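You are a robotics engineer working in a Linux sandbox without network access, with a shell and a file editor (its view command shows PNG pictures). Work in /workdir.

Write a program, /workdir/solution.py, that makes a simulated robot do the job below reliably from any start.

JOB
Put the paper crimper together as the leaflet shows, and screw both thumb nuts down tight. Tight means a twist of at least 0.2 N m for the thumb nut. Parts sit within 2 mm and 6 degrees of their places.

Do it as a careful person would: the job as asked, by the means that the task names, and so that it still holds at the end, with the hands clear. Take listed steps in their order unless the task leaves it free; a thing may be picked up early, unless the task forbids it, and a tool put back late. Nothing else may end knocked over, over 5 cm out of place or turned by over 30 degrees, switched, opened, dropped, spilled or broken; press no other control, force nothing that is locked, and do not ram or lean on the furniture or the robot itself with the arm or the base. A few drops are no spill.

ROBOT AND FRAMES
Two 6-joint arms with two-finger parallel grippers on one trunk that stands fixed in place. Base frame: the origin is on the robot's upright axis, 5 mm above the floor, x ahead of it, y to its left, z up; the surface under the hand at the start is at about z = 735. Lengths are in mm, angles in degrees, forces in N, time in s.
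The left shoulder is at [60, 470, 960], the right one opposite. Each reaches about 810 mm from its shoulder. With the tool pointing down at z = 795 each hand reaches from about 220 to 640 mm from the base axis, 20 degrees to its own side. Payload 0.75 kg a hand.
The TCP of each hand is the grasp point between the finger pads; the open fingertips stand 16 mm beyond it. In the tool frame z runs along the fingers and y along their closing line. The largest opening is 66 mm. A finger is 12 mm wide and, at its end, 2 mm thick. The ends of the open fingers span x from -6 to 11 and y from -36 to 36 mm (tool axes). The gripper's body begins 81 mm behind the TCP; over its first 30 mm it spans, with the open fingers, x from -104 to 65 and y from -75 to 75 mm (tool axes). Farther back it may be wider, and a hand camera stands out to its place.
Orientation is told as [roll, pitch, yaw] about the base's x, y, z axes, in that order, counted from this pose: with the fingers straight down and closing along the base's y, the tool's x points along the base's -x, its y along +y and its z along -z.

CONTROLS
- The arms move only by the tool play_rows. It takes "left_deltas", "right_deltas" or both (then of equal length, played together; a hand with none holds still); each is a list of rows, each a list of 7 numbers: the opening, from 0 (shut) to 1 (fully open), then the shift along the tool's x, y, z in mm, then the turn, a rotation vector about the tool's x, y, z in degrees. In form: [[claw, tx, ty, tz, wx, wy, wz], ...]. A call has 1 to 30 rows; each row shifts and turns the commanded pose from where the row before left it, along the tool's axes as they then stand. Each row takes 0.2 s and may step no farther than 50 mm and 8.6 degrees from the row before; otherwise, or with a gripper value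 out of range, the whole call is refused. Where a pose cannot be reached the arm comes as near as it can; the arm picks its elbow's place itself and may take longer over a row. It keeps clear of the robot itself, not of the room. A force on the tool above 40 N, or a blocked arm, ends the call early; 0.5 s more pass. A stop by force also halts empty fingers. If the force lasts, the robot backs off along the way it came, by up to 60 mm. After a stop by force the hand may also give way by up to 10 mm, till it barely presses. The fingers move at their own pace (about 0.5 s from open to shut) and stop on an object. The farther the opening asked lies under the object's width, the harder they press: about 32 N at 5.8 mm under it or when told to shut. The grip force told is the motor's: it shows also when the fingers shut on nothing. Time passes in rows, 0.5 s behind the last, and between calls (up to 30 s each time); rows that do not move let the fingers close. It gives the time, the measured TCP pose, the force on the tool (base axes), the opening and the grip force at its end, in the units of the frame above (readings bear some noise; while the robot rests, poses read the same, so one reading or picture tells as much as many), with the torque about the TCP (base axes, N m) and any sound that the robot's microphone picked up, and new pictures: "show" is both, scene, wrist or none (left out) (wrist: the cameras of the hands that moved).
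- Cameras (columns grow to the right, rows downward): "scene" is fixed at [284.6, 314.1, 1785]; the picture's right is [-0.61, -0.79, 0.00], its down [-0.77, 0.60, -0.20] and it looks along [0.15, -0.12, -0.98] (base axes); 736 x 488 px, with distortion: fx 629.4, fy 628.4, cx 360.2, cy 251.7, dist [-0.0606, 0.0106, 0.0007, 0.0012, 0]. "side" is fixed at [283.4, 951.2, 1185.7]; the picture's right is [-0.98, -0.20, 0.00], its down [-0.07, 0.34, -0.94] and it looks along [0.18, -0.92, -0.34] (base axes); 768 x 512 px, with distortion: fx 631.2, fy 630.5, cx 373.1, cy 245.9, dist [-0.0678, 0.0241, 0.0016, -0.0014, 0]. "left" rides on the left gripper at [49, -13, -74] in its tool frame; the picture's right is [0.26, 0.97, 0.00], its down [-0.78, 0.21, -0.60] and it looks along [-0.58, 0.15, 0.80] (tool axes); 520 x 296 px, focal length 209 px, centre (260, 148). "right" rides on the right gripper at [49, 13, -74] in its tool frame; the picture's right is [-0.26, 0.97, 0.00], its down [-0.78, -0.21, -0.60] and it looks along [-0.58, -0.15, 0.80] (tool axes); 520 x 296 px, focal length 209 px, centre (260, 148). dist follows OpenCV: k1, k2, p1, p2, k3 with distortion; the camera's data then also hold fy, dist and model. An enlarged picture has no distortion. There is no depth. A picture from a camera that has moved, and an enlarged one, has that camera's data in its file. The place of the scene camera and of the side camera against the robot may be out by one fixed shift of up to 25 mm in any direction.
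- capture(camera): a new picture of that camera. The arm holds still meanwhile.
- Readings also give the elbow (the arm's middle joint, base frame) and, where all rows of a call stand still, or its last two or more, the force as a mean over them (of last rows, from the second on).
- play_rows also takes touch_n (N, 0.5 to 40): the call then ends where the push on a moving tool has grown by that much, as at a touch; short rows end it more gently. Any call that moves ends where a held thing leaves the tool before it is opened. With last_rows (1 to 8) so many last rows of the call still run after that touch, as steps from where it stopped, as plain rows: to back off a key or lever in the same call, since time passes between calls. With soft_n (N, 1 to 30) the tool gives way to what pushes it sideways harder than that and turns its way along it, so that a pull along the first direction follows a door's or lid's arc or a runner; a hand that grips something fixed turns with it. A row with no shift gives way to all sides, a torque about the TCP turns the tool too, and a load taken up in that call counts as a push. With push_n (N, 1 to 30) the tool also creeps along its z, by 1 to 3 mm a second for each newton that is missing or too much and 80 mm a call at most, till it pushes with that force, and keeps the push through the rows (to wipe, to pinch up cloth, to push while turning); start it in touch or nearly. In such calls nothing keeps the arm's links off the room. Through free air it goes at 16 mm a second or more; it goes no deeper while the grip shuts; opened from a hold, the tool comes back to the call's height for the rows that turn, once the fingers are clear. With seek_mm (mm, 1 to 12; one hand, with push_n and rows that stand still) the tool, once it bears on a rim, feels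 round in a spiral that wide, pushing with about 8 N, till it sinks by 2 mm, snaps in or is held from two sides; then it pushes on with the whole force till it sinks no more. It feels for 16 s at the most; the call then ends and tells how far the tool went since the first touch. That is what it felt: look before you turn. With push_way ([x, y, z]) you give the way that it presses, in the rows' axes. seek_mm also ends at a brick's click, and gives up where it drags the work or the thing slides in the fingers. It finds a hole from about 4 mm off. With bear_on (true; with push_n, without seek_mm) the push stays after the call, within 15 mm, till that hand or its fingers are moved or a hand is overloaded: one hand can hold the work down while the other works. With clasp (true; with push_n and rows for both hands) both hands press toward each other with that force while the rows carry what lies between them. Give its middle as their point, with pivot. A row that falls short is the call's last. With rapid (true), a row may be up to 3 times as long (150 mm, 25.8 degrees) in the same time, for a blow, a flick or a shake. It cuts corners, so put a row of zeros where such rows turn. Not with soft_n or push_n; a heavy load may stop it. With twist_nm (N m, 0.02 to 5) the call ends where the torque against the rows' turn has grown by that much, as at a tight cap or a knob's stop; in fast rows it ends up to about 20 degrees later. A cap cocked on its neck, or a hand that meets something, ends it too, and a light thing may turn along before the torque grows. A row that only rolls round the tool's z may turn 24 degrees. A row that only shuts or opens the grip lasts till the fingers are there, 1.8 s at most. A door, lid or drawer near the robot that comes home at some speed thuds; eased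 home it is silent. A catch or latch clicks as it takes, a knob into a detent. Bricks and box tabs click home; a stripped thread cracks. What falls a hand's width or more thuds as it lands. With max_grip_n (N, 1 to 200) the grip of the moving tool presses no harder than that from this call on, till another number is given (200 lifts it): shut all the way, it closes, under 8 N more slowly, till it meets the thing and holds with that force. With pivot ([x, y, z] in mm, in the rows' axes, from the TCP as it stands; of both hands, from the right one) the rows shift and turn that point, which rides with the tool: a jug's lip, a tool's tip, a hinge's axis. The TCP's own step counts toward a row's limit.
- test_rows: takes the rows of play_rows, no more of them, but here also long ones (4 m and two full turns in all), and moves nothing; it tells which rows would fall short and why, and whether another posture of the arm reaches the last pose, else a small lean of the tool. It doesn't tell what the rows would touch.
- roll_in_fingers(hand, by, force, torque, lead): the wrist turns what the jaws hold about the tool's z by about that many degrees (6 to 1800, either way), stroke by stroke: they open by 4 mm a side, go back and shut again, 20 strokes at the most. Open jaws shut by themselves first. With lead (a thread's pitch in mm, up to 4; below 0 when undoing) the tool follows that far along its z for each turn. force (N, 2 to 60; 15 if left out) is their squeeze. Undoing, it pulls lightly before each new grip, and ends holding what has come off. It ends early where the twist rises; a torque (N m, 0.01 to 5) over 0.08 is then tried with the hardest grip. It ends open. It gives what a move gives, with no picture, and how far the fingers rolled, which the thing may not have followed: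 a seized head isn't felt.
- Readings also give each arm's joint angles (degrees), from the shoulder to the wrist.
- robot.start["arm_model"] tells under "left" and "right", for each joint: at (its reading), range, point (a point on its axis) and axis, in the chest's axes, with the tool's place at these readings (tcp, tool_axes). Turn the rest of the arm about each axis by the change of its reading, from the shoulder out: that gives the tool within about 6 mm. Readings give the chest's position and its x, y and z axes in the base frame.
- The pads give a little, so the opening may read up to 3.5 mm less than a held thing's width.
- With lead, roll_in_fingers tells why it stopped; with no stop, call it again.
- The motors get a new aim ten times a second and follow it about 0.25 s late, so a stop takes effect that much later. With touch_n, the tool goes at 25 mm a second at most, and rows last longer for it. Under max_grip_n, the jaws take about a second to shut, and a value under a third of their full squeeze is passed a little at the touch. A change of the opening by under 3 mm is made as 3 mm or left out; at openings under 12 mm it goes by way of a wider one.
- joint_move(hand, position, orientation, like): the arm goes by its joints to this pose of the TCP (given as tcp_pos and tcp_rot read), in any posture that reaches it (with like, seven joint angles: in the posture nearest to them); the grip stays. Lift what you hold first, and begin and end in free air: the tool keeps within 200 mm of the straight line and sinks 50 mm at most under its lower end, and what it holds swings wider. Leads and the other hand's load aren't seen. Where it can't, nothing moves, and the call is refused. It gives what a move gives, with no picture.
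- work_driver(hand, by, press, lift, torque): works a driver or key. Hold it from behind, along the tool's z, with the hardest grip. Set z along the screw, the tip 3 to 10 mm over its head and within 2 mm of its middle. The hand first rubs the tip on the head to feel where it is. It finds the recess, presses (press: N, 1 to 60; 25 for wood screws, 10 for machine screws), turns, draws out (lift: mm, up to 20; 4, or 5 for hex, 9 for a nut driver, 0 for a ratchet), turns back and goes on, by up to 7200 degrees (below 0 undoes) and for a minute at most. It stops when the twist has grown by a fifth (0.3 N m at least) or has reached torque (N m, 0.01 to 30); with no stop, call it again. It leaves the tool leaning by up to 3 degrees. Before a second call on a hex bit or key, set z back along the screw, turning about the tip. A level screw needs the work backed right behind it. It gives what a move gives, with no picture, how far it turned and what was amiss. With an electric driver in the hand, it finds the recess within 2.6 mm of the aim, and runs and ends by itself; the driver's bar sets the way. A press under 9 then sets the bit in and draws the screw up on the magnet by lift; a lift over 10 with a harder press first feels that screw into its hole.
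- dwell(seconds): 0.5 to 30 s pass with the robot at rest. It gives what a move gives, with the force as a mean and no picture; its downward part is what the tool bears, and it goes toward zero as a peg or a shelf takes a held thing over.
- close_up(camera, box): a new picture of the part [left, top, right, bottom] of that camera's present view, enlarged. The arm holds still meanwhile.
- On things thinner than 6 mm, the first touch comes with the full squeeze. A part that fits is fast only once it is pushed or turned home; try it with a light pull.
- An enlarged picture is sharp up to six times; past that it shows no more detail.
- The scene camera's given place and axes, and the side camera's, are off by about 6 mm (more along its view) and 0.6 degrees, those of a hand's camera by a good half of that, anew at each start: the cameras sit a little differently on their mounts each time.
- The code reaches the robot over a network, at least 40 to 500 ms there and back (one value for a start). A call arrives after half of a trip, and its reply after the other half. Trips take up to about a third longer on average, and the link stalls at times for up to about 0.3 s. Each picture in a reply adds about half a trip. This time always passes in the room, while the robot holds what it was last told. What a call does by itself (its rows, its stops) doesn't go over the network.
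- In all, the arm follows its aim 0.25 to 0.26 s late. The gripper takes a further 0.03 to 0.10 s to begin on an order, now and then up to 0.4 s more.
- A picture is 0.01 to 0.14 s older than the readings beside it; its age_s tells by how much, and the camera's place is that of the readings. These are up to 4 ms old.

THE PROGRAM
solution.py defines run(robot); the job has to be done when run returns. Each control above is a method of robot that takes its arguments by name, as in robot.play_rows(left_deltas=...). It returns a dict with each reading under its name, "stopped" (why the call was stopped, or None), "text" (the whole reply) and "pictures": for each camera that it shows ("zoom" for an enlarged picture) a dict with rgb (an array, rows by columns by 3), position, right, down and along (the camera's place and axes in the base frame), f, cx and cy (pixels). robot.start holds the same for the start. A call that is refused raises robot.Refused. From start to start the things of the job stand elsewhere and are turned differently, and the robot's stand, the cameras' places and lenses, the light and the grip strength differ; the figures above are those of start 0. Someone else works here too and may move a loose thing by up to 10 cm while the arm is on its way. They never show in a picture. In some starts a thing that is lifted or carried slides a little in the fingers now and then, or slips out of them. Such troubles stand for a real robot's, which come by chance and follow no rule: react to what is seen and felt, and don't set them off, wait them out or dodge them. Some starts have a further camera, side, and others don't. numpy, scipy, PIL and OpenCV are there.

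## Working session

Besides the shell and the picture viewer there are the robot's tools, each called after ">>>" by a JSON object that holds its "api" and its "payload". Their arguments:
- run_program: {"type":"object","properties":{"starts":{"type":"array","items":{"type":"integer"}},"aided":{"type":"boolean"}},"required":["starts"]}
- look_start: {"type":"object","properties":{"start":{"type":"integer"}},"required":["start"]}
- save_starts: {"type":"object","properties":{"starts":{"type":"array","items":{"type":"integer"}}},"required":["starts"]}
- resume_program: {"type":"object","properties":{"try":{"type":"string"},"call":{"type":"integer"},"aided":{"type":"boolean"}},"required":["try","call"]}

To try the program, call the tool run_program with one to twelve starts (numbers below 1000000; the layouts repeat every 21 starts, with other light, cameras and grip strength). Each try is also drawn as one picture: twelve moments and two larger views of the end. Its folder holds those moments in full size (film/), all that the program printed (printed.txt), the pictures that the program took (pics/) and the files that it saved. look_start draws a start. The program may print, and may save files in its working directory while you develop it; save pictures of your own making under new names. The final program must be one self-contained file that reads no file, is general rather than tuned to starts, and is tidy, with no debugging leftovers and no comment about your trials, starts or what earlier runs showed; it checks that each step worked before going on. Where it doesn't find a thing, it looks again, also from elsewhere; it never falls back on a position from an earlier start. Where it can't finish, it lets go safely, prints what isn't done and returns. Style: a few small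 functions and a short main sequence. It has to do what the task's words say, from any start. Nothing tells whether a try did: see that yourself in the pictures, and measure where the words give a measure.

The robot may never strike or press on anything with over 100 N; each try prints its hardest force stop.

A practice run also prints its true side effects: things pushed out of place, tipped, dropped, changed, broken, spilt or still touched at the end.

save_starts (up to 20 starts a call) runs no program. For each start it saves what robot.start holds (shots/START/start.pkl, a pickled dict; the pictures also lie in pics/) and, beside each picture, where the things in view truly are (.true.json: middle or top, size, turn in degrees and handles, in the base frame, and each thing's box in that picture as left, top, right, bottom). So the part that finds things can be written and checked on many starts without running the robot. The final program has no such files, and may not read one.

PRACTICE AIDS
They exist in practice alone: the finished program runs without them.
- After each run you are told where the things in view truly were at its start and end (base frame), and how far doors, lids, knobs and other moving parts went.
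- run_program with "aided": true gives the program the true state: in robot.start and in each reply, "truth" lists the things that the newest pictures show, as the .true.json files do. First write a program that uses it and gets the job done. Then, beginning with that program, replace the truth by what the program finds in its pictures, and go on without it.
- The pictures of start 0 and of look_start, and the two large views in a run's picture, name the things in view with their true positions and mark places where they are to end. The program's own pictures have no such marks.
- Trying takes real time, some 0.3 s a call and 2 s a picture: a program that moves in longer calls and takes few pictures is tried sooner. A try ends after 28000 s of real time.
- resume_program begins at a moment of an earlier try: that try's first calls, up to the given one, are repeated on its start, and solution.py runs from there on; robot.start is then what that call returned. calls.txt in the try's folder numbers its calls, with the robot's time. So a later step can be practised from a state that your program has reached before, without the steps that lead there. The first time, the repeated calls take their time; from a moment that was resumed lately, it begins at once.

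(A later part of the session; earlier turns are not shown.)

```bash
cd /workdir; cat src/d_vision.py src/e_arm.py src/f_kinds.py
```

```text
# ---------------------------------------------------------------- pictures and edge fitting

class View:
    """A picture without distortion and the pose of its camera."""

    def __init__(self, picture, pose):
        self.rgb, self.pose, self.f = picture["rgb"], pose, picture["f"]
        self.centre = np.array([picture["cx"], picture["cy"]]) - 0.5
        self.size = np.array(self.rgb.shape[1::-1])
        self.slopes = {}

    def project(self, points):
        local = apply(inv(self.pose), points)
        return self.centre + self.f * local[..., :2] / np.maximum(local[..., 2:], 1.0)

    def ray(self, pixel):
        return self.pose[:3, :3] @ np.r_[(pixel - self.centre) / self.f, 1.0]

    def on_level(self, pixel, z):
        ray = self.ray(pixel)
        return self.pose[:3, 3] + ray * (z - self.pose[2, 3]) / ray[2]

    def contains(self, pixels, margin=3):
        return ((pixels > margin) & (pixels < self.size - 1 - margin)).all(-1)

    def contrast(self, pixels, normals, blur, shiny):
        """The relative change of colour across the normals at rows of pixels; on shiny things, mostly of hue."""
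        if (blur, shiny) not in self.slopes:
            smooth = cv2.GaussianBlur(self.rgb.astype(np.float32), (0, 0), blur)
            if shiny:
                grey = smooth.mean(2, keepdims=True) + 12
                smooth = 30 * ((smooth + 12) / grey) ** 2 * grey ** 0.3
            level = cv2.GaussianBlur(smooth, (0, 0), 4 * blur + 4) + 25
            self.slopes[blur, shiny] = [cv2.Sobel(smooth, -1, *order) * (0.3 * (blur + 0.5)) / level
                                        for order in ((1, 0), (0, 1))]
        gx, gy = (cv2.remap(g, pixels.astype(np.float32), None, cv2.INTER_LINEAR) for g in self.slopes[blur, shiny])
        nx, ny = normals.T[:, :, None, None].astype(np.float32)
        return np.maximum(norm(gx * nx + gy * ny, axis=-1) - norm(gx * ny - gy * nx, axis=-1), 0)


def outline(view, shape, pose, blockers=(), most=500):
    """The shape's visible edge points, with their pixels and their normals in the picture."""
    eye = view.pose[:3, 3]
    points, tangents = shape.edges_seen(apply(inv(pose), eye))
    world = apply(pose, points)
    pixels = view.project(world)
    keep = view.contains(pixels)
    for other, other_pose in blockers:
        keep[keep] = ~other.hides(apply(inv(other_pose), world[keep]), apply(inv(other_pose), eye))
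    index = np.flatnonzero(keep)
    index = index[np.linspace(0, len(index) - 1, min(most, len(index))).astype(int)]
    along = unit(view.project(apply(pose, points[index] + 0.1 * tangents[index])) - pixels[index])
    return points[index], pixels[index], along[:, ::-1] * (1, -1)


def nearest_edges(view, pixels, normals, reach, shiny):
    """For each pixel, the offset along its normal to the likeliest edge, and that edge's weight."""
    blur = 0.8 if reach < 8 else 1.6
    offsets = np.linspace(-reach - 1, reach + 1, 2 * int((reach + 1) / (0.6 * blur)) + 1)
    profile = view.contrast(pixels[:, None] + offsets[:, None] * normals[:, None], normals, blur, shiny)
    before, peak, after = profile[:, :-2], profile[:, 1:-1], profile[:, 2:]
    weight = peak ** 2 / (peak ** 2 + 0.05 ** 2) * ((peak >= before) & (peak > after))
    top = np.arange(len(pixels)), (weight * peak ** 0.3 * np.exp(-(offsets[1:-1] / reach) ** 2)).argmax(1)
    beside = (after - before)[top] / (2 * (2 * peak - before - after)[top] + 1e-9)
    return offsets[1:-1][top[1]] + np.clip(beside, -0.5, 0.5) * (offsets[1] - offsets[0]), weight[top]


def edge_terms(view, shape, pose, blockers, reach):
    """Linear equations for a small step of the pose that brings its edges onto those of the picture."""
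    points, pixels, normals = outline(view, shape, pose, blockers)
    if len(points) < 8:
        return np.zeros((0, 6)), np.zeros(0), np.zeros(0)
    relative = inv(view.pose) @ pose
    local = apply(relative, points)
    pull = np.c_[normals, -(normals * local[:, :2]).sum(1) / local[:, 2]] * view.f / local[:, 2:]
    pull = pull @ relative[:3, :3]
    return np.c_[pull, np.radians(np.cross(points, pull))], *nearest_edges(view, pixels, normals, reach, shape.shiny)


def fit(view, shape, guess, blockers=(), reaches=(12, 8, 5, 3, 2, 2), slack=(10, 10), plane=LEVEL):
    """Refine a pose that may be off by slack (mm, degrees). Gives it with the share of its edges found.

    Reflections would lead the fit of a shiny shape astray, so that one only moves in the given plane.
    """
    pose, score = guess, 0.0
    freedom = np.repeat(slack, 3) * ((1, 1, 0.001, 0.001, 0.001, 1) if shape.shiny else 1)
    scaled = np.kron(np.eye(2), (inv(plane) @ guess)[:3, :3]) / freedom[:, None]
    prior = scaled.T @ scaled
    grain = max(1.0, shape.rough * view.f / norm((guess - view.pose)[:3, 3]))
    for reach in np.add(reaches, 2 * grain - 2):
        slope, offset, weight = edge_terms(view, shape, pose, blockers, reach)
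        if len(offset) < 20:
            return guess, 0.0
        step, drift = np.zeros(6), to_step(inv(guess) @ pose)
        for spread in reach * np.array([0.8, 0.5, 0.35, 0.25, 0.25]):
            trust = weight / (1 + ((offset - slope @ step) / spread) ** 2) ** 2 / (2 * reach) ** 2
            step = np.linalg.solve(slope.T * trust @ slope + prior, slope.T * trust @ offset - prior @ drift)
        pose = pose @ from_step(step)
        score = np.mean(weight * np.exp(-((offset - slope @ step) / grain) ** 2 / 2))
    return pose, score


def slide(view, shape, pose, span, blockers=(), plane=LEVEL):
    """Shift a pose in a plane, by span mm at most, to where its edges match best."""
    points, pixels, normals = outline(view, shape, pose, blockers, most=120)
    if len(points) < 8:
        return pose, 0.0
    axes = plane[:3, :2].T
    rates = np.stack([view.project(apply(pose, points) + axis) - pixels for axis in axes], axis=1)
    scale = norm(rates, axis=2).mean(0).max()
    line = np.linspace(-span, span, 2 * int(min(span * scale / 2.5, 20)) + 3)
    moves = np.array(list(product(line, line)))
    contrast = view.contrast(pixels[:, None] + moves @ rates, normals, 1.6 if span * scale < 60 else 3.0, shape.shiny)
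    likeness = (contrast / (contrast + 0.08)).mean(0)
    return shift(*moves[likeness.argmax()] @ axes) @ pose, likeness.max()


def best(scored, count=1):
    return sorted(scored, key=lambda item: -item[1])[:count]


def match(view, shape, guesses, span, blockers=(), slack=(10, 10), plane=LEVEL):
    """The best fit from several rough poses."""
    rough = best((slide(view, shape, guess, span, blockers, plane) for guess in guesses), 3 + len(guesses) // 12)
    return best(fit(view, shape, pose, blockers, (16, 12, 8, 5, 3, 2, 2), slack, plane) for pose, _ in rough)[0]


class Camera:
    """A fixed camera, or one that rides on an arm."""

    def __init__(self, robot, name, arm=None):
        self.robot, self.name, self.arm, self.plain = robot, name, arm, robot.start["pictures"][name]
        pose = shift(*self.plain["position"])
        axes = np.c_[self.plain["right"], self.plain["down"], self.plain["along"]]
        pose[:3, :3] = Rotation.from_matrix(axes).as_matrix()
        self.mount = inv(arm.tool) @ pose if arm else pose

    @property
    def pose(self):
        return self.arm.tool @ self.mount if self.arm else self.mount

    def look(self, points, margin=0.0):
        """An enlarged picture of the points, with margin mm around them."""
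        whole = View(self.plain, self.pose)
        around = box((-margin, margin), (-margin, margin), [0]) @ whole.pose[:3, :3].T
        pixels = whole.project(np.reshape(points, (-1, 1, 3)) + around)
        low, high = (np.clip(edge(pixels, axis=(0, 1)), 0, whole.size) for edge in (np.min, np.max))
        size = whole.size * max(*(high - low) / whole.size, 1 / 6)
        corner = np.clip((low + high - size) / 2, 0, whole.size - size)
        reply = self.robot.close_up(camera=self.name, box=np.r_[corner, corner + size].round().astype(int).tolist())
        return View(reply["pictures"]["zoom"], whole.pose)
# ---------------------------------------------------------------- the arms

UPPER_ARM, FOREARM, HAND = np.array([59.6, 0.0, 300.0]), 300.0, 199.7
JOINT_RANGE = np.array([(-170, 170), (-60, 68), (32, 165), (-120, 120), (11, 120), (-165, 165)])


class Arm:
    """One arm. Its poses are true ones: the measured errors of its joints are taken out of the readings."""

    def __init__(self, robot, name):
        model = robot.start["arm_model"][name]
        self.robot, self.name, self.side = robot, name, model["axis"][0][2]
        self.shoulder = np.add(robot.start["chest position"], model["point"][1])
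        self.errors, self.trim, self.claw = np.zeros(8), np.zeros(6), 1.0
        self.note(robot.start)
        self.command = self.joints
        self.camera = Camera(robot, name, self)
        self.load, self.hold = None, None

    def note(self, reply):
        pose = shift(*reply[self.name + "_tcp_pos"])
        pose[:3, :3] = Rotation.from_euler("xyz", reply[self.name + "_tcp_rot"], degrees=True).as_matrix()
        self.joints = self.solve(pose @ DOWN)
        self.opening = reply[self.name + "_width"]
        return reply

    def chain(self, q):
        return (shift(*self.shoulder) @ turn(z=q[0]) @ turn(y=q[1]) @ shift(*UPPER_ARM) @ turn(y=q[2])
                @ shift(z=FOREARM) @ turn(z=q[3]) @ turn(y=q[4]) @ turn(z=q[5]) @ shift(z=HAND))

    def wrist(self, pose):
        """Where the wrist is, from the shoulder."""
        return pose[:3, 3] - HAND * pose[:3, 2] - self.shoulder

    def beyond(self, point, radius):
        """How far a point lies outside a circle round the shoulder, seen from above."""
        return max(norm((point - self.shoulder)[:2]) - radius, 0)

    def solve(self, pose):
        wrist = self.wrist(pose)
        upper, reach, crook = norm(UPPER_ARM), norm(wrist), angle(UPPER_ARM, UP)
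        bend, lift = np.degrees(np.arccos(np.clip(
            [(reach ** 2 - upper ** 2 - FOREARM ** 2) / (2 * upper * FOREARM),
             (reach ** 2 + upper ** 2 - FOREARM ** 2) / (2 * upper * reach)], -1, 1)))
        q = [heading(wrist), angle(wrist, UP) - lift - crook, bend + crook]
        rest = (turn(z=q[0]) @ turn(y=q[1] + q[2]))[:3, :3].T @ pose[:3, :3]
        return np.array(q + [heading(rest[:, 2]), angle(rest[:, 2], UP), heading(rest[2] * (-1, 1, 0))])

    def pose_at(self, q):
        return self.chain(q + self.errors[:6]) @ turn(*self.errors[6:])

    def joints_for(self, pose):
        return self.solve(pose @ turn(*-self.errors[6:])) - self.errors[:6]

    @property
    def tool(self):
        return self.pose_at(self.joints)

    def reaches(self, *poses):
        """Whether the arm gets from pose to pose within its joints' ranges."""
        last = None
        for pose in poses:
            if norm(self.wrist(pose)) > norm(UPPER_ARM) + FOREARM:
                return False
            q = self.joints_for(pose)
            if (q != np.clip(q, *JOINT_RANGE.T)).any() or last is not None and abs(q - last).max() > 70:
                return False
            last = q
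        return True

    def lag(self, q, sense):
        """How far weight and friction leave the joints from their command as they turn one way, or stand."""
        out = norm(self.wrist(self.chain(q))[:2])
        sag = np.array([0.02, 0.0038 * out - 0.4, 0.45, 0.03, 0.05, 0.0])
        return sag + self.trim - sense * np.array([0.13, 0.0013 * out + 0.5, 0.5, 0.16, 0.25, 0.15])

    def guess_command(self):
        """After a call that shifted the command by itself."""
        self.command = self.joints - self.lag(self.joints, 0)

    def check(self, reply):
        if reply["stopped"] or "out of reach" in reply["text"]:
            self.guess_command()
            raise Trouble(f"the {self.name} arm stopped: {reply['stopped'] or 'out of reach'}")

    def play(self, commands, **options):
        """Step the command through joint angles."""
        for first in range(0, len(commands), 30):
            poses = [self.chain(q) for q in [self.command] + commands[first:first + 30]]
            rows = [[self.claw, *to_step(inv(a) @ b).round(6).tolist()] for a, b in zip(poses, poses[1:])]
            reply = self.note(self.robot.play_rows(**{self.name + "_deltas": rows}, **options))
            self.command = commands[first + len(rows) - 1]
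            self.check(reply)

    def line(self, *goals, pace=14.0):
        """Move straight from pose to pose, by about pace mm a row, each joint led by its lag."""
        path = [self.joints]
        for start, goal in zip((self.tool, *goals), goals):
            step = to_step(inv(start) @ goal)
            shares = np.linspace(0, np.pi / 2, int(max(norm(step[:3]) / pace, norm(step[3:]) / 4)) + 4)[1:]
            path += [self.joints_for(between(start, goal, share)) for share in np.sin(shares)]
        senses = np.clip(np.diff(path, axis=0) / 0.02, -1, 1)
        commands = [q - self.lag(q, sense) for q, sense in zip(path, [0.7 * senses[0], *senses])]
        self.play(commands + commands[-1:])

    def come_again(self, goal):
        """Small steps stick in the joints, so back off and come down afresh, learning from the miss."""
        self.line(shift(z=6) @ goal, goal)
        self.trim = np.clip(self.trim + 0.4 * (self.joints - self.joints_for(goal)), -1, 1)

    def jump(self, goal):
        """Go through free air by the joints; this also sets the command afresh."""
        q = self.joints_for(goal)
        pose = self.chain(q) @ DOWN
        like = np.insert(q * (self.side, 1, 1, self.side, 1, self.side), 2, 0)
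        reply = self.note(self.robot.joint_move(
            hand=self.name, position=pose[:3, 3].tolist(), like=like.tolist(),
            orientation=Rotation.from_matrix(pose[:3, :3]).as_euler("xyz", degrees=True).tolist()))
        self.command, self.trim = q, np.zeros(6)
        self.check(reply)

    def grip(self, opening):
        """Move the fingers, with the arm pressing on nothing."""
        self.claw = float(np.clip(opening / FULL_OPENING, 0, 1))
        self.play([self.joints - self.lag(self.joints, 0)] * 5)
# ---------------------------------------------------------------- how things look, lie and are held

@dataclass(eq=False)
class Grip:
    hold: np.ndarray        # the part's pose in the tool
    width: float
    cost: float
    final: bool             # good enough to put the part in its place with


@dataclass(eq=False)
class Kind:
    name: str
    shape: Shape
    tint: tuple             # least and most of log(red / green) and log(blue / green), against the bench
    patch: tuple            # length, width and height above the table of what shows that tint from above
    rests: list             # the ways it may lie, from the middle of that patch
    grips: list = ()
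    twins: list = ()        # turns that leave it fit for its place
    entry: float = 0.0      # its height above its place where it may first catch on the frame
    sides: list = ()        # directions in it that may point up half way through turning it over

    @property
    def small(self):
        return np.ptp(self.shape.corners) < 30


def holding(attitude, lean, depth, point=(0, 0, 0), x=TIP[0]):
    """The hold with a point of the part depth mm behind the fingertips, the tool leaning about its closing line."""
    return shift(x, 0, TIP[2] - depth) @ turn(y=lean) @ DOWN @ attitude @ inv(shift(*point))


def roller_grips(middle):
    return [Grip(holding(turn(z=end) @ turn(x=spin), lean, 7, (middle, 0, 0), 1), 30, 0, lean == 0 and end == 0)
            for end, spin, lean in product((0, 180), range(-40, 41, 5), range(-45, 46, 5))]


def block_grips():
    across = [Grip(holding(turn(z=side), lean, depth, (0, 0, 2.5)), 20, depth == 0, abs(lean) <= 20)
              for side, lean, depth in product((-90, 90), range(-180, 180, 5), (0, 2))]
    return across + [Grip(holding(turn(x=side), lean, 2), 16, 2, False)
                     for side, lean in product((-90, 90), range(-180, 180, 5))]


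def plate_grips():
    return [Grip(holding(turn(z=end), lean, depth), 54, (6 - depth) / 2, -15 <= lean <= 35)
            for end, lean, depth in product((0, 180), range(-45, 46, 5), (6, 2, 0))]


def nut_grips():
    return [Grip(holding(turn(z=yaw), lean, 3 if lean else 5.5, (0, 0, 3), TIP[0] if lean else 1), 25.6, 0, lean == 0)
            for yaw, lean in product(range(0, 360, 15), range(-180, 180, 5))]


def post_grips(point, width, yaw):
    """Grips of a post by which its owner can be slid over the table."""
    return [Grip(holding(turn(z=yaw + side), lean, 0, point), width, 0, False)
            for side, lean in product((0, 180), range(-45, 46, 5))]


def rough_grips(shape, pose):
    """Grips of a small part as it lies, from all sides."""
    ways = [(way, np.ptp(apply(way, shape.corners)[:, 1])) for way in spun([placed(pose, np.zeros(3))], 15)]
    return [Grip(holding(way, lean, 2), width, (width - 16) / 4, False)
            for (way, width), lean in product(ways, range(-50, 51, 5))]


def spun(attitudes, step, end=360):
    return [turn(z=yaw) @ attitude for attitude in attitudes for yaw in range(0, end, step)]


TEAL = (-3, -0.2, -0.3, 0.5)
ROLLS = [turn(x=spin) for spin in range(-60, 61, 5)]
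A_LEAFLET = Kind("leaflet", LEAFLET, (), (), [])
A_FRAME = Kind("frame", FRAME, TEAL, (160, 110, 25), [LEVEL], post_grips((-40, -16, 60), 12, 90))
A_BOARD = Kind("parts board", BOARD, (0.19, 0.6, -0.37, -0.08), (270, 220, 8), [LEVEL],
               post_grips((-28, -6, 20), 30, 0) + post_grips((-112, -6, 20), 30, 0))
A_DRIVE_ROLLER = Kind("drive roller", DRIVE_ROLLER, (0.7, 4, -0.6, 0.6), (18, 40, 35), spun([shift(x=-62.6)], 10),
                      roller_grips(5), ROLLS, POST_TOP - 47 + 6)
AN_UPPER_ROLLER = Kind("upper roller", UPPER_ROLLER, (0.05, 0.3, -0.03, 0.3), (60, 29, 32), [LEVEL],
                       roller_grips(0), spun(ROLLS, 180), POST_TOP - 77 + 6)
A_PLATE = Kind("top plate", PLATE, TEAL, (110, 54, 25), [LEVEL], plate_grips(), spun([LEVEL], 180), 20)
A_BLOCK = Kind("bearing block", BLOCK, (0.05, 0.19, -0.075, 0.05), (20, 20, 16),
               spun([LEVEL, turn(x=180)], 20, 180) + spun([turn(x=90), turn(y=90), turn(x=28), turn(y=28)], 20),
               block_grips(), spun([LEVEL], 180), 16, [(0, 1, 0), (0, -1, 0)])
A_NUT = Kind("thumb nut", NUT, (0.1, 0.75, -3, -0.38), (22, 22, 16),
             [LEVEL, turn(y=180)] + spun([turn(y=25), turn(y=54), turn(y=90), turn(y=155)], 24),
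             nut_grips(), spun([LEVEL], 15), 12, ring(1, 0))
```

```bash
cd /workdir; cat src/g_cell.py src/h_travel.py src/i_plan.py
```

```text
# ---------------------------------------------------------------- what stands where

BENCH = np.dstack(np.meshgrid(np.arange(190.0, 780, 2), np.arange(-480.0, 540, 2), indexing="ij"))
LOOSE = [A_DRIVE_ROLLER, AN_UPPER_ROLLER, A_PLATE, A_NUT, A_NUT, A_BLOCK, A_BLOCK]
SEEN = 0.4


@dataclass(eq=False)
class Thing:
    kind: Kind
    pose: np.ndarray = None
    seat: np.ndarray = None     # its pose in the frame, once it is put in


class Cell:
    """The robot and what is known about the things before it."""

    def __init__(self, robot):
        self.robot, self.table, self.scene = robot, 735.0, Camera(robot, "scene")
        self.arms = self.left, self.right = Arm(robot, "left"), Arm(robot, "right")
        self.things = [Thing(kind) for kind in [A_LEAFLET, A_FRAME, A_BOARD] + LOOSE]
        self.leaflet, self.frame, self.board = self.things[:3]

    def loose(self, kind):
        return [thing for thing in self.things if thing.kind is kind and thing.seat is None]

    def solids(self, *but):
        return [(thing.kind.shape, thing.pose if thing.seat is None else self.frame.pose @ thing.seat)
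                for thing in self.things
                if (thing if thing.seat is None else self.frame).pose is not None and thing not in but]

    def blockers(self, arm, thing):
        """What may hide a thing from a hand's camera."""
        near = [(shape, pose) for shape, pose in self.solids(thing, arm.load, self.leaflet, self.board)
                if norm((pose - arm.tool)[:2, 3]) < 200]
        held = [(arm.load.kind.shape, arm.tool @ arm.hold)] if arm.load not in (None, thing) else []
        return fingers(arm.tool, arm.opening) + held + near

    def landed(self, thing, pose, way=UP, start=10.0):
        """The pose moved down along a way, from start mm higher, till it rests on something. Rollers tip too."""
        shape, way, rests = thing.kind.shape, way / way[2], []
        under = [] if thing in (self.frame, self.board) else self.solids(thing, self.leaflet)
        for pose in [levelled(pose) @ turn(y=tip) for tip in (0, -4, 4, -8, 8)] if shape.shiny else [pose]:
            height, bottom = start, self.table - lowest(shape, pose)
            while height > bottom and (room := gap([(shape, shift(*height * way) @ pose)], under)) > -1.0:
                height -= max(room, 0.5)
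            rests.append(shift(*(height + 1.0 if height > bottom else bottom) * way) @ pose)
        return min(rests, key=lambda rest: rest[2, 3])


def tints(view, level, known):
    """The bench as from straight above: log(red / green) and log(blue / green) against its own colour."""
    pixels = view.project(np.insert(BENCH, 2, level, axis=2))
    rgb = view.rgb.copy()
    for shape, pose in known:
        cv2.fillConvexPoly(rgb, cv2.convexHull(view.project(apply(pose, shape.corners)).round().astype(np.int32)), 0)
    colours = np.log(cv2.remap(rgb, pixels.astype(np.float32), None, cv2.INTER_LINEAR) + 8.0)
    seen = colours[view.contains(pixels)]
    colours -= np.median(seen[seen[:, 1] >= np.median(seen[:, 1])], axis=0)
    return (colours[..., ::2] - colours[..., 1:2]) * (colours.max(2, keepdims=True) > -1.6)


def patches(cell, view, kind):
    """Poses of the patches of a kind's colour and size that no known thing accounts for, likeliest first."""
    length, width, height = kind.patch
    tint = tints(view, cell.table + height, cell.solids(cell.board, None if kind.tint == TEAL else cell.frame))
    mask = ((tint > kind.tint[::2]) & (tint < kind.tint[1::2])).all(2).astype(np.float32)
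    reach = int(np.hypot(length, width) / 4) + 7
    across = 2 * np.dstack(np.mgrid[-reach:reach + 1, -reach:reach + 1])
    yaws, answers = range(-180, 0, 6 if length != width else 180), []
    for yaw in yaws:
        outside = (abs(across @ turn(z=yaw)[:2, :2]) - (length / 2, width / 2)).max(2)
        inner, rim = outside <= 0, (outside > 2) & (outside < 12)
        answers.append(cv2.filter2D(mask, -1, inner / inner.sum() - rim / rim.sum()))
    answer, turns = np.max(answers, axis=0), np.argmax(answers, axis=0)
    for _ in range(6):
        at = np.unravel_index(answer.argmax(), answer.shape)
        if answer[at] < 0.2:
            return
        yield shift(*BENCH[at], cell.table + height) @ turn(z=yaws[turns[at]])
        answer[norm(BENCH - BENCH[at], axis=2) < 0.4 * (length + width)] = 0


def recognise(cell, camera, thing, patch):
    """Look closely at a patch. Gives the pose that the thing has if it is there, and its score."""
    kind, way = thing.kind, camera.pose[:3, 3] - patch[:3, 3]
    guesses = [standing(kind.shape, patch @ rest, cell.table) for rest in kind.rests]
    if thing not in (cell.frame, cell.board):
        first = cell.landed(thing, patch @ kind.rests[0], way, 130)
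        guesses = [placed(rest, first[:3, 3]) if kind.small else cell.landed(thing, patch @ rest, way, 30)
                   for rest in kind.rests]
    view = camera.look([apply(guess, box(*zip(*kind.shape.bounds))) for guess in guesses], 15)
    pose, score = match(view, kind.shape, guesses, 5 + kind.patch[0] / 10, slack=(10, 8))
    return cell.landed(thing, levelled(pose) if angle(pose[:3, 2], UP) < 7 else pose, way, 20), score


def search(cell, camera):
    """Look over the bench for the things whose places are not known."""
    view = camera.look(np.insert(BENCH[::20, ::20], 2, cell.table, axis=2), 100)
    if cell.leaflet.pose is None:
        guesses = [shift(BENCH.max() - 100, y, cell.table) @ turn(z=yaw) for y in (0, 160, 320) for yaw in range(-108, -70, 3)]
        cell.leaflet.pose = match(view, LEAFLET, guesses, 90, slack=(10, 1))[0]
    for kind in dict.fromkeys(thing.kind for thing in cell.things if thing.pose is None):
        missing = [thing for thing in cell.loose(kind) if thing.pose is None]
        for pose, score in best([recognise(cell, camera, missing[0], patch) for patch in patches(cell, view, kind)], 6):
            if missing and score > SEEN and gap([(kind.shape, pose)], cell.solids(cell.board, cell.leaflet)) > -4:
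                missing.pop().pose = pose
# ---------------------------------------------------------------- getting about

WRIST_HEIGHT, WRIST_REACH = 385.0, 555.0


def above(cell, arm, pose):
    """The pose lifted to where the hand clears everything in any attitude."""
    wrist = arm.wrist(pose)
    inward = wrist[:2] * min(WRIST_REACH / norm(wrist[:2]) - 1, 0)
    return shift(*inward, max(cell.table + WRIST_HEIGHT - arm.shoulder[2] - wrist[2], 0)) @ pose


def rise(cell, arm):
    high = above(cell, arm, arm.tool)
    if high[2, 3] - arm.tool[2, 3] > 25:
        arm.line(high, pace=20)


def park(cell, arm):
    place = above(cell, arm, shift(*arm.shoulder + (240, -70 * arm.side, 0)) @ DOWN)
    if norm((place - arm.tool)[:3, 3]) > 40:
        rise(cell, arm)
        arm.jump(place)


def travel(cell, arm, goal):
    park(cell, cell.right if arm is cell.left else cell.left)
    rise(cell, arm)
    arm.jump(above(cell, arm, goal))
    arm.line(goal, pace=20)


def hand(tool, opening):
    return fingers(tool, opening) + [(HAND_BODY, tool)]


def clearance(cell, solids, *but):
    """How far some solids are from the robot's pedestal, the things and the table, whose height is known best."""
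    over_table = min(lowest(*solid) for solid in solids) - cell.table
    return min(3 * over_table, gap(solids, cell.solids(*but) + [(PEDESTAL, LEVEL)]))


def viewpoints(cell, arm, point, distance):
    """Poses of the open hand from which its camera sees a point between the fingers, the most upright first."""
    sight = arm.camera.mount[:3, 3] + distance * unit(TIP - arm.camera.mount[:3, 3])
    toward = shift(*point) @ turn(z=heading(point - arm.shoulder))
    for lean, roll, yaw in product((0, -15, 15, -30, -45), (0, 15, -15), (0, 30, -30, 60, -60, 90, -90)):
        tool = toward @ turn(roll, lean) @ turn(z=yaw) @ DOWN @ inv(shift(*sight))
        if arm.reaches(tool, above(cell, arm, tool)) and clearance(cell, hand(tool, FULL_OPENING)) > 14:
            yield tool


def sight(cell, arm, thing, guesses, span):
    """Measure a thing's pose with a hand's camera, starting from the likeliest guess."""
    shape, blockers = thing.kind.shape, cell.blockers(arm, thing)
    plane = arm.tool @ turn(x=90) if thing is arm.load else LEVEL
    view = arm.camera.look(apply(guesses[0], shape.corners), span + 4)
    pose, score = match(view, shape, guesses[:1], span, blockers, plane=plane)
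    if len(guesses) > 1:
        move, span = (shift(*(pose - guesses[0])[:3, 3]), 5) if score > SEEN else (LEVEL, span)
        other = match(view, shape, [move @ guess for guess in guesses[1:]], span, blockers, plane=plane)
        pose, score = other if other[1] > score + 0.02 else (pose, score)
    if score < SEEN:
        raise Trouble(f"the {thing.kind.name} is not where it was expected")
    return pose


# ---------------------------------------------------------------- measuring the robot's own errors

def calibrate_camera(arm):
    """Find how the hand's camera sits from the dark outline of the open fingers."""
    tips = Shape([shape.bodies[0] + pose[:3, 3] for shape, pose in fingers(LEVEL, arm.opening)], 0.5)
    tips.sharp[:] = False
    view = arm.camera.look(apply(arm.tool, box([0], (-45, 45), (0, 16))), 8)
    grey = view.rgb.mean(2)
    dark, light = np.percentile(grey, (2, 70))
    view.rgb = np.dstack([255 * np.clip((grey - dark) / (light - dark), 0.25, 0.7)] * 3)
    rough, _ = slide(view, tips, arm.tool, 12, plane=view.pose)
    pose, score = fit(view, tips, rough, reaches=(30, 20, 12, 8, 5, 3, 2, 2), slack=(6, 0.4))
    if score < 0.6:
        raise Trouble(f"the {arm.name} camera does not make out its fingers")
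    arm.camera.mount = inv(pose) @ view.pose


def sightings(cell, arm, thing, count):
    """Measure a thing from unlike postures. Gives the joint readings, each with the thing's pose in the tool."""
    middle = apply(thing.pose, np.mean(thing.kind.shape.bounds, axis=0))
    poses = [tool for distance in (220, 270) for tool in viewpoints(cell, arm, middle, distance)
             if tool[2, 3] > cell.table + 165]
    postures, used, found = [arm.joints_for(tool) * (2, 1, 1, 1, 1, 0.4) for tool in poses], [], []
    while len(found) < count and len(used) < min(2 * count, len(poses)):
        k = np.argmax([min((norm(q - other) for other in used), default=0) for q in postures])
        used.append(postures[k])
        travel(cell, arm, poses[k])
        view = arm.camera.look(apply(thing.pose, thing.kind.shape.corners), 35)
        guesses = [thing.pose @ turn(z=yaw) for yaw in (0, -4, 4)]
        pose, _ = match(view, thing.kind.shape, guesses, 50, fingers(arm.tool, arm.opening), slack=(30, 10))
        pose, score = fit(view, thing.kind.shape, pose, fingers(arm.tool, arm.opening), slack=(30, 10))
        if score > 0.55:
            found.append((arm, arm.joints, thing, inv(arm.tool) @ pose))
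    if len(found) < 2:
        raise Trouble(f"the {arm.name} camera does not make out the {thing.kind.name}")
    return found


def calibrate_arms(cell):
    """Find the joints' errors, the table's height and the scene camera's place from views of two level things."""
    marks = [cell.frame, *cell.loose(A_PLATE)]
    seen = (sightings(cell, cell.right, marks[1], 5) + sightings(cell, cell.left, marks[1], 3)
            + sightings(cell, cell.left, marks[0], 4))
    rough = {mark: levelled(mark.pose) for mark in marks}
    spread = np.r_[np.tile([1, 1, 1, 2.5, 2.5, 1.5, 0.4, 0.4], 2), [100] * 8]

    def adopt(x):
        cell.left.errors, cell.right.errors = x[:8], x[8:16]
        return {mark: rough[mark] @ shift(*move[:3]) @ turn(z=move[3]) for mark, move in zip(marks, x[16:].reshape(2, 4))}

    def misfit(x):
        poses = adopt(x)
        return np.concatenate([to_step(inv(arm.pose_at(q)) @ poses[mark] @ inv(held)) * (1, 1, 1, 5, 5, 5)
                               for arm, q, mark, held in seen] + [x / spread])

    result = least_squares(misfit, np.zeros(24), loss="soft_l1", f_scale=2)
    if np.percentile(abs(result.fun), 90) > 5:
        adopt(np.zeros(24))
        raise Trouble("the views do not agree")
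    poses = adopt(result.x)
    cell.table = poses[cell.frame][2, 3]
    eye = cell.scene.mount

    def camera_misfit(x):
        corners = box((-55, 55), (-27, 27), [0])
        given, true = (apply(inv(camera), np.vstack([apply(pose, corners) for pose in marked]))
                       for camera, marked in ((eye, [mark.pose for mark in marks]), (eye @ from_step(x), poses.values())))
        return np.r_[1000 * (unit(given) - unit(true)).ravel(), (given - true)[:, 2] / 15, x / np.repeat([15, 0.6], 3)]

    cell.scene.mount = eye @ from_step(least_squares(camera_misfit, np.zeros(6)).x)
# ---------------------------------------------------------------- choosing a grip

STANDOFF, SPARE = 40.0, 11.0
MOST_LEAN = 56.0
LEANING = np.array([DOWN @ turn(y=lean) for lean in range(-50, 51, 5)])


@dataclass
class Move:
    cost: float
    arm: Arm = None
    grip: Grip = None
    target: np.ndarray = None   # where the thing goes: on the table or, if final, in the frame
    final: bool = False


def effort(cell, arm, tool):
    """The cost of an awkward posture; infinite out of reach."""
    lean, ready = angle(-tool[:3, 2], UP), tool @ shift(z=-STANDOFF)
    if lean > MOST_LEAN or not arm.reaches(tool, ready, above(cell, arm, ready), above(cell, arm, tool), tool):
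        return np.inf
    q = arm.joints_for(tool)
    return (lean / 20) ** 2 + (q[5] / 120) ** 2 + max(25 - q[4], 0) / 5 + max(45 - q[2], 0) / 4


def crowding(room, wanted=6.0):
    """The cost of a tight spot; infinite where there is no room."""
    return max(wanted - room, 0) ** 2 / 2 if room > 1.0 else np.inf


def tightness(cell, part, pose, grip):
    """The cost of what is in the hand's way as it takes or leaves a part."""
    tool = pose @ inv(grip.hold)
    ready = tool @ shift(z=-STANDOFF)
    room = gap(hand(tool, grip.width + SPARE + 4), [(part.kind.shape, pose)])
    for on_way in (tool, between(tool, ready, 0.4), ready, shift(z=25) @ tool, shift(z=60) @ tool):
        if room > 1:
            room = min(room, clearance(cell, hand(on_way, grip.width + SPARE), part))
    return crowding(room)


def cheapest(moves, extra_cost, count=1):
    """The cheapest moves once an extra cost, slow to work out, is added."""
    kept = []
    for move in sorted(moves, key=lambda move: move.cost):
        if move.cost == np.inf or len(kept) == count and move.cost >= kept[-1].cost - 0.5:
            break
        move.cost += extra_cost(move)
        kept = sorted(kept + [move] * int(move.cost < np.inf), key=lambda move: move.cost)[:count]
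    return kept


def pickups(cell, part, pose, arms, grips, count):
    moves = [Move(grip.cost + effort(cell, arm, pose @ inv(grip.hold)), arm, grip) for arm, grip in product(arms, grips)]
    return cheapest(moves, lambda move: tightness(cell, part, pose, move.grip), count)


def direct_moves(cell, part, pose, seat):
    """The best way, if there is one, for the left hand to take a part straight to its place."""
    def tool(move, height):
        return cell.frame.pose @ shift(z=height) @ move.target @ inv(move.grip.hold)

    picks = pickups(cell, part, pose, [cell.left], [grip for grip in part.kind.grips if grip.final], 12)
    moves = [Move(pick.cost, pick.arm, pick.grip, seat @ twin, True) for twin, pick in product(part.kind.twins, picks)]
    for move in moves:
        move.cost += effort(cell, move.arm, tool(move, 0))
    return cheapest(moves, lambda move: crowding(clearance(cell, hand(tool(move, 7), move.grip.width + 6), part), 4))


def free_spots(cell, part, arm):
    """Roomy spots on the table within easy reach of an arm and of the left one."""
    scored = []
    for x, y in product(range(270, 420, 25), range(-130, 340, 30)):
        pose = standing(part.kind.shape, shift(x, y) @ turn(z=-90), cell.table)
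        room = gap([(part.kind.shape, pose)], cell.solids(part) + [(PEDESTAL, shift(x=45))], 45)
        scored.append((pose[:3, 3], room - sum(each.beyond(pose[:3, 3], 520) ** 2 / 120 for each in (arm, cell.left))))
    return [spot for spot, _ in best(scored, 5)]


def attitudes(part, grip, ups):
    """How a held part can meet the table with one of some directions in it about up, each with its cost."""
    parts = LEANING @ grip.hold
    off = np.degrees(np.arccos(np.clip((parts[:, 2, :3] @ np.transpose(ups)).max(1), -1, 1)))
    return [(parts[k], off[k] / 2 + 16 * (1 + LEANING[k, 2, 2]))
            for k in np.flatnonzero(off < (11 if part.kind.small else 2))
            if min(lowest(*solid) for solid in hand(LEANING[k], 0)) > lowest(part.kind.shape, parts[k])]


def put_downs(cell, part, arm, grip, choices):
    """The best places on the table for a held part, in one of some attitudes; one for each way it may face."""
    def extra_cost(move):
        room = gap([(part.kind.shape, move.target)], cell.solids(part))
        return crowding(room - 6, 9) + tightness(cell, part, move.target, grip)

    spots, moves = free_spots(cell, part, arm), []
    for yaw in range(0, 360, 30):
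        targets = [(standing(part.kind.shape, placed(turn(z=yaw) @ attitude, spot), cell.table), cost)
                   for (attitude, cost), spot in product(choices, spots)]
        moves += cheapest([Move(cost + effort(cell, arm, target @ inv(grip.hold)) / 2, arm, grip, target)
                           for target, cost in targets], extra_cost)
    return sorted(moves, key=lambda move: move.cost)


def staged_moves(cell, part, pose, grips, ups):
    """Ways to lay a part within the left hand's reach with one of some directions in it up, the best first."""
    choices = {}
    for grip in grips:
        if ways := attitudes(part, grip, ups):
            choices[replace(grip, cost=grip.cost + min(cost for _, cost in ways))] = ways
    for pick in pickups(cell, part, pose, cell.arms, choices, 4):
        for move in put_downs(cell, part, pick.arm, pick.grip, choices[pick.grip]):
            yield replace(move, cost=move.cost + pick.cost)


def plan(cell, part, seat):
    """The next move for a part: into its place, else upright onto the table, else onto its side, else just nearer."""
    kind, pose = part.kind, part.pose
    upright = [twin[2, :3] for twin in kind.twins]
    yield from direct_moves(cell, part, pose, seat)
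    yield from (move for move in staged_moves(cell, part, pose, kind.grips, upright)
                if direct_moves(cell, part, move.target, seat))
    if kind.small:
        yield from (move for move in staged_moves(cell, part, pose, kind.grips, kind.sides)
                    if any(staged_moves(cell, part, move.target, kind.grips, upright)))
        yield from (move for move in staged_moves(cell, part, pose, rough_grips(kind.shape, pose), [pose[2, :3]])
                    if any(staged_moves(cell, part, move.target, kind.grips, [*upright, *kind.sides])))
    raise Trouble(f"no hand can take the {kind.name}")


def frame_awkwardness(cell, pose):
    """The cost of a frame that is far from the left arm, or in its way to a small part."""
    places = [part.pose[:2, 3] for part in cell.things if part.kind.small and part.pose is not None]
    ways = [place + 70 * unit(cell.left.shoulder[:2] - place) for place in places]
    return (cell.left.beyond(apply(pose, (*STUDS[0], 0)), 535)
            + sum(max(140 - norm(way - pose[:2, 3]), 0) for way in ways)) / 5


def board_awkwardness(cell, pose):
    """The cost of a board whose far cradle is hard to reach."""
    return min(arm.beyond(apply(pose, (-65, 59, 0)), 655) for arm in cell.arms) / 3


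def handiest_place(cell, thing, awkwardness):
    """Where the frame or the board is best slid to; its own pose if it is best left alone."""
    shape, start = thing.kind.shape, thing.pose
    around = [solid for solid in cell.solids() if gap([(shape, start)], [solid]) > 3] + [(PEDESTAL, LEVEL)]

    def in_the_way(move):
        room = min(gap([(shape, between(start, move.target, share))], around, 40) for share in np.linspace(0.2, 1, 6))
        return max(gap([(shape, start)], around, 40) - room, 0) / 6 + 8 * (room < 2)

    moves = [Move(awkwardness(cell, start), target=start)]
    for length, way in product(range(30, 250, 15), range(90, 271, 15)):
        target = shift(*length * turn(z=way)[:3, 0]) @ start
        moves.append(Move(4 + length / 50 + awkwardness(cell, target), target=target))
    return cheapest(moves, in_the_way)[0].target
```

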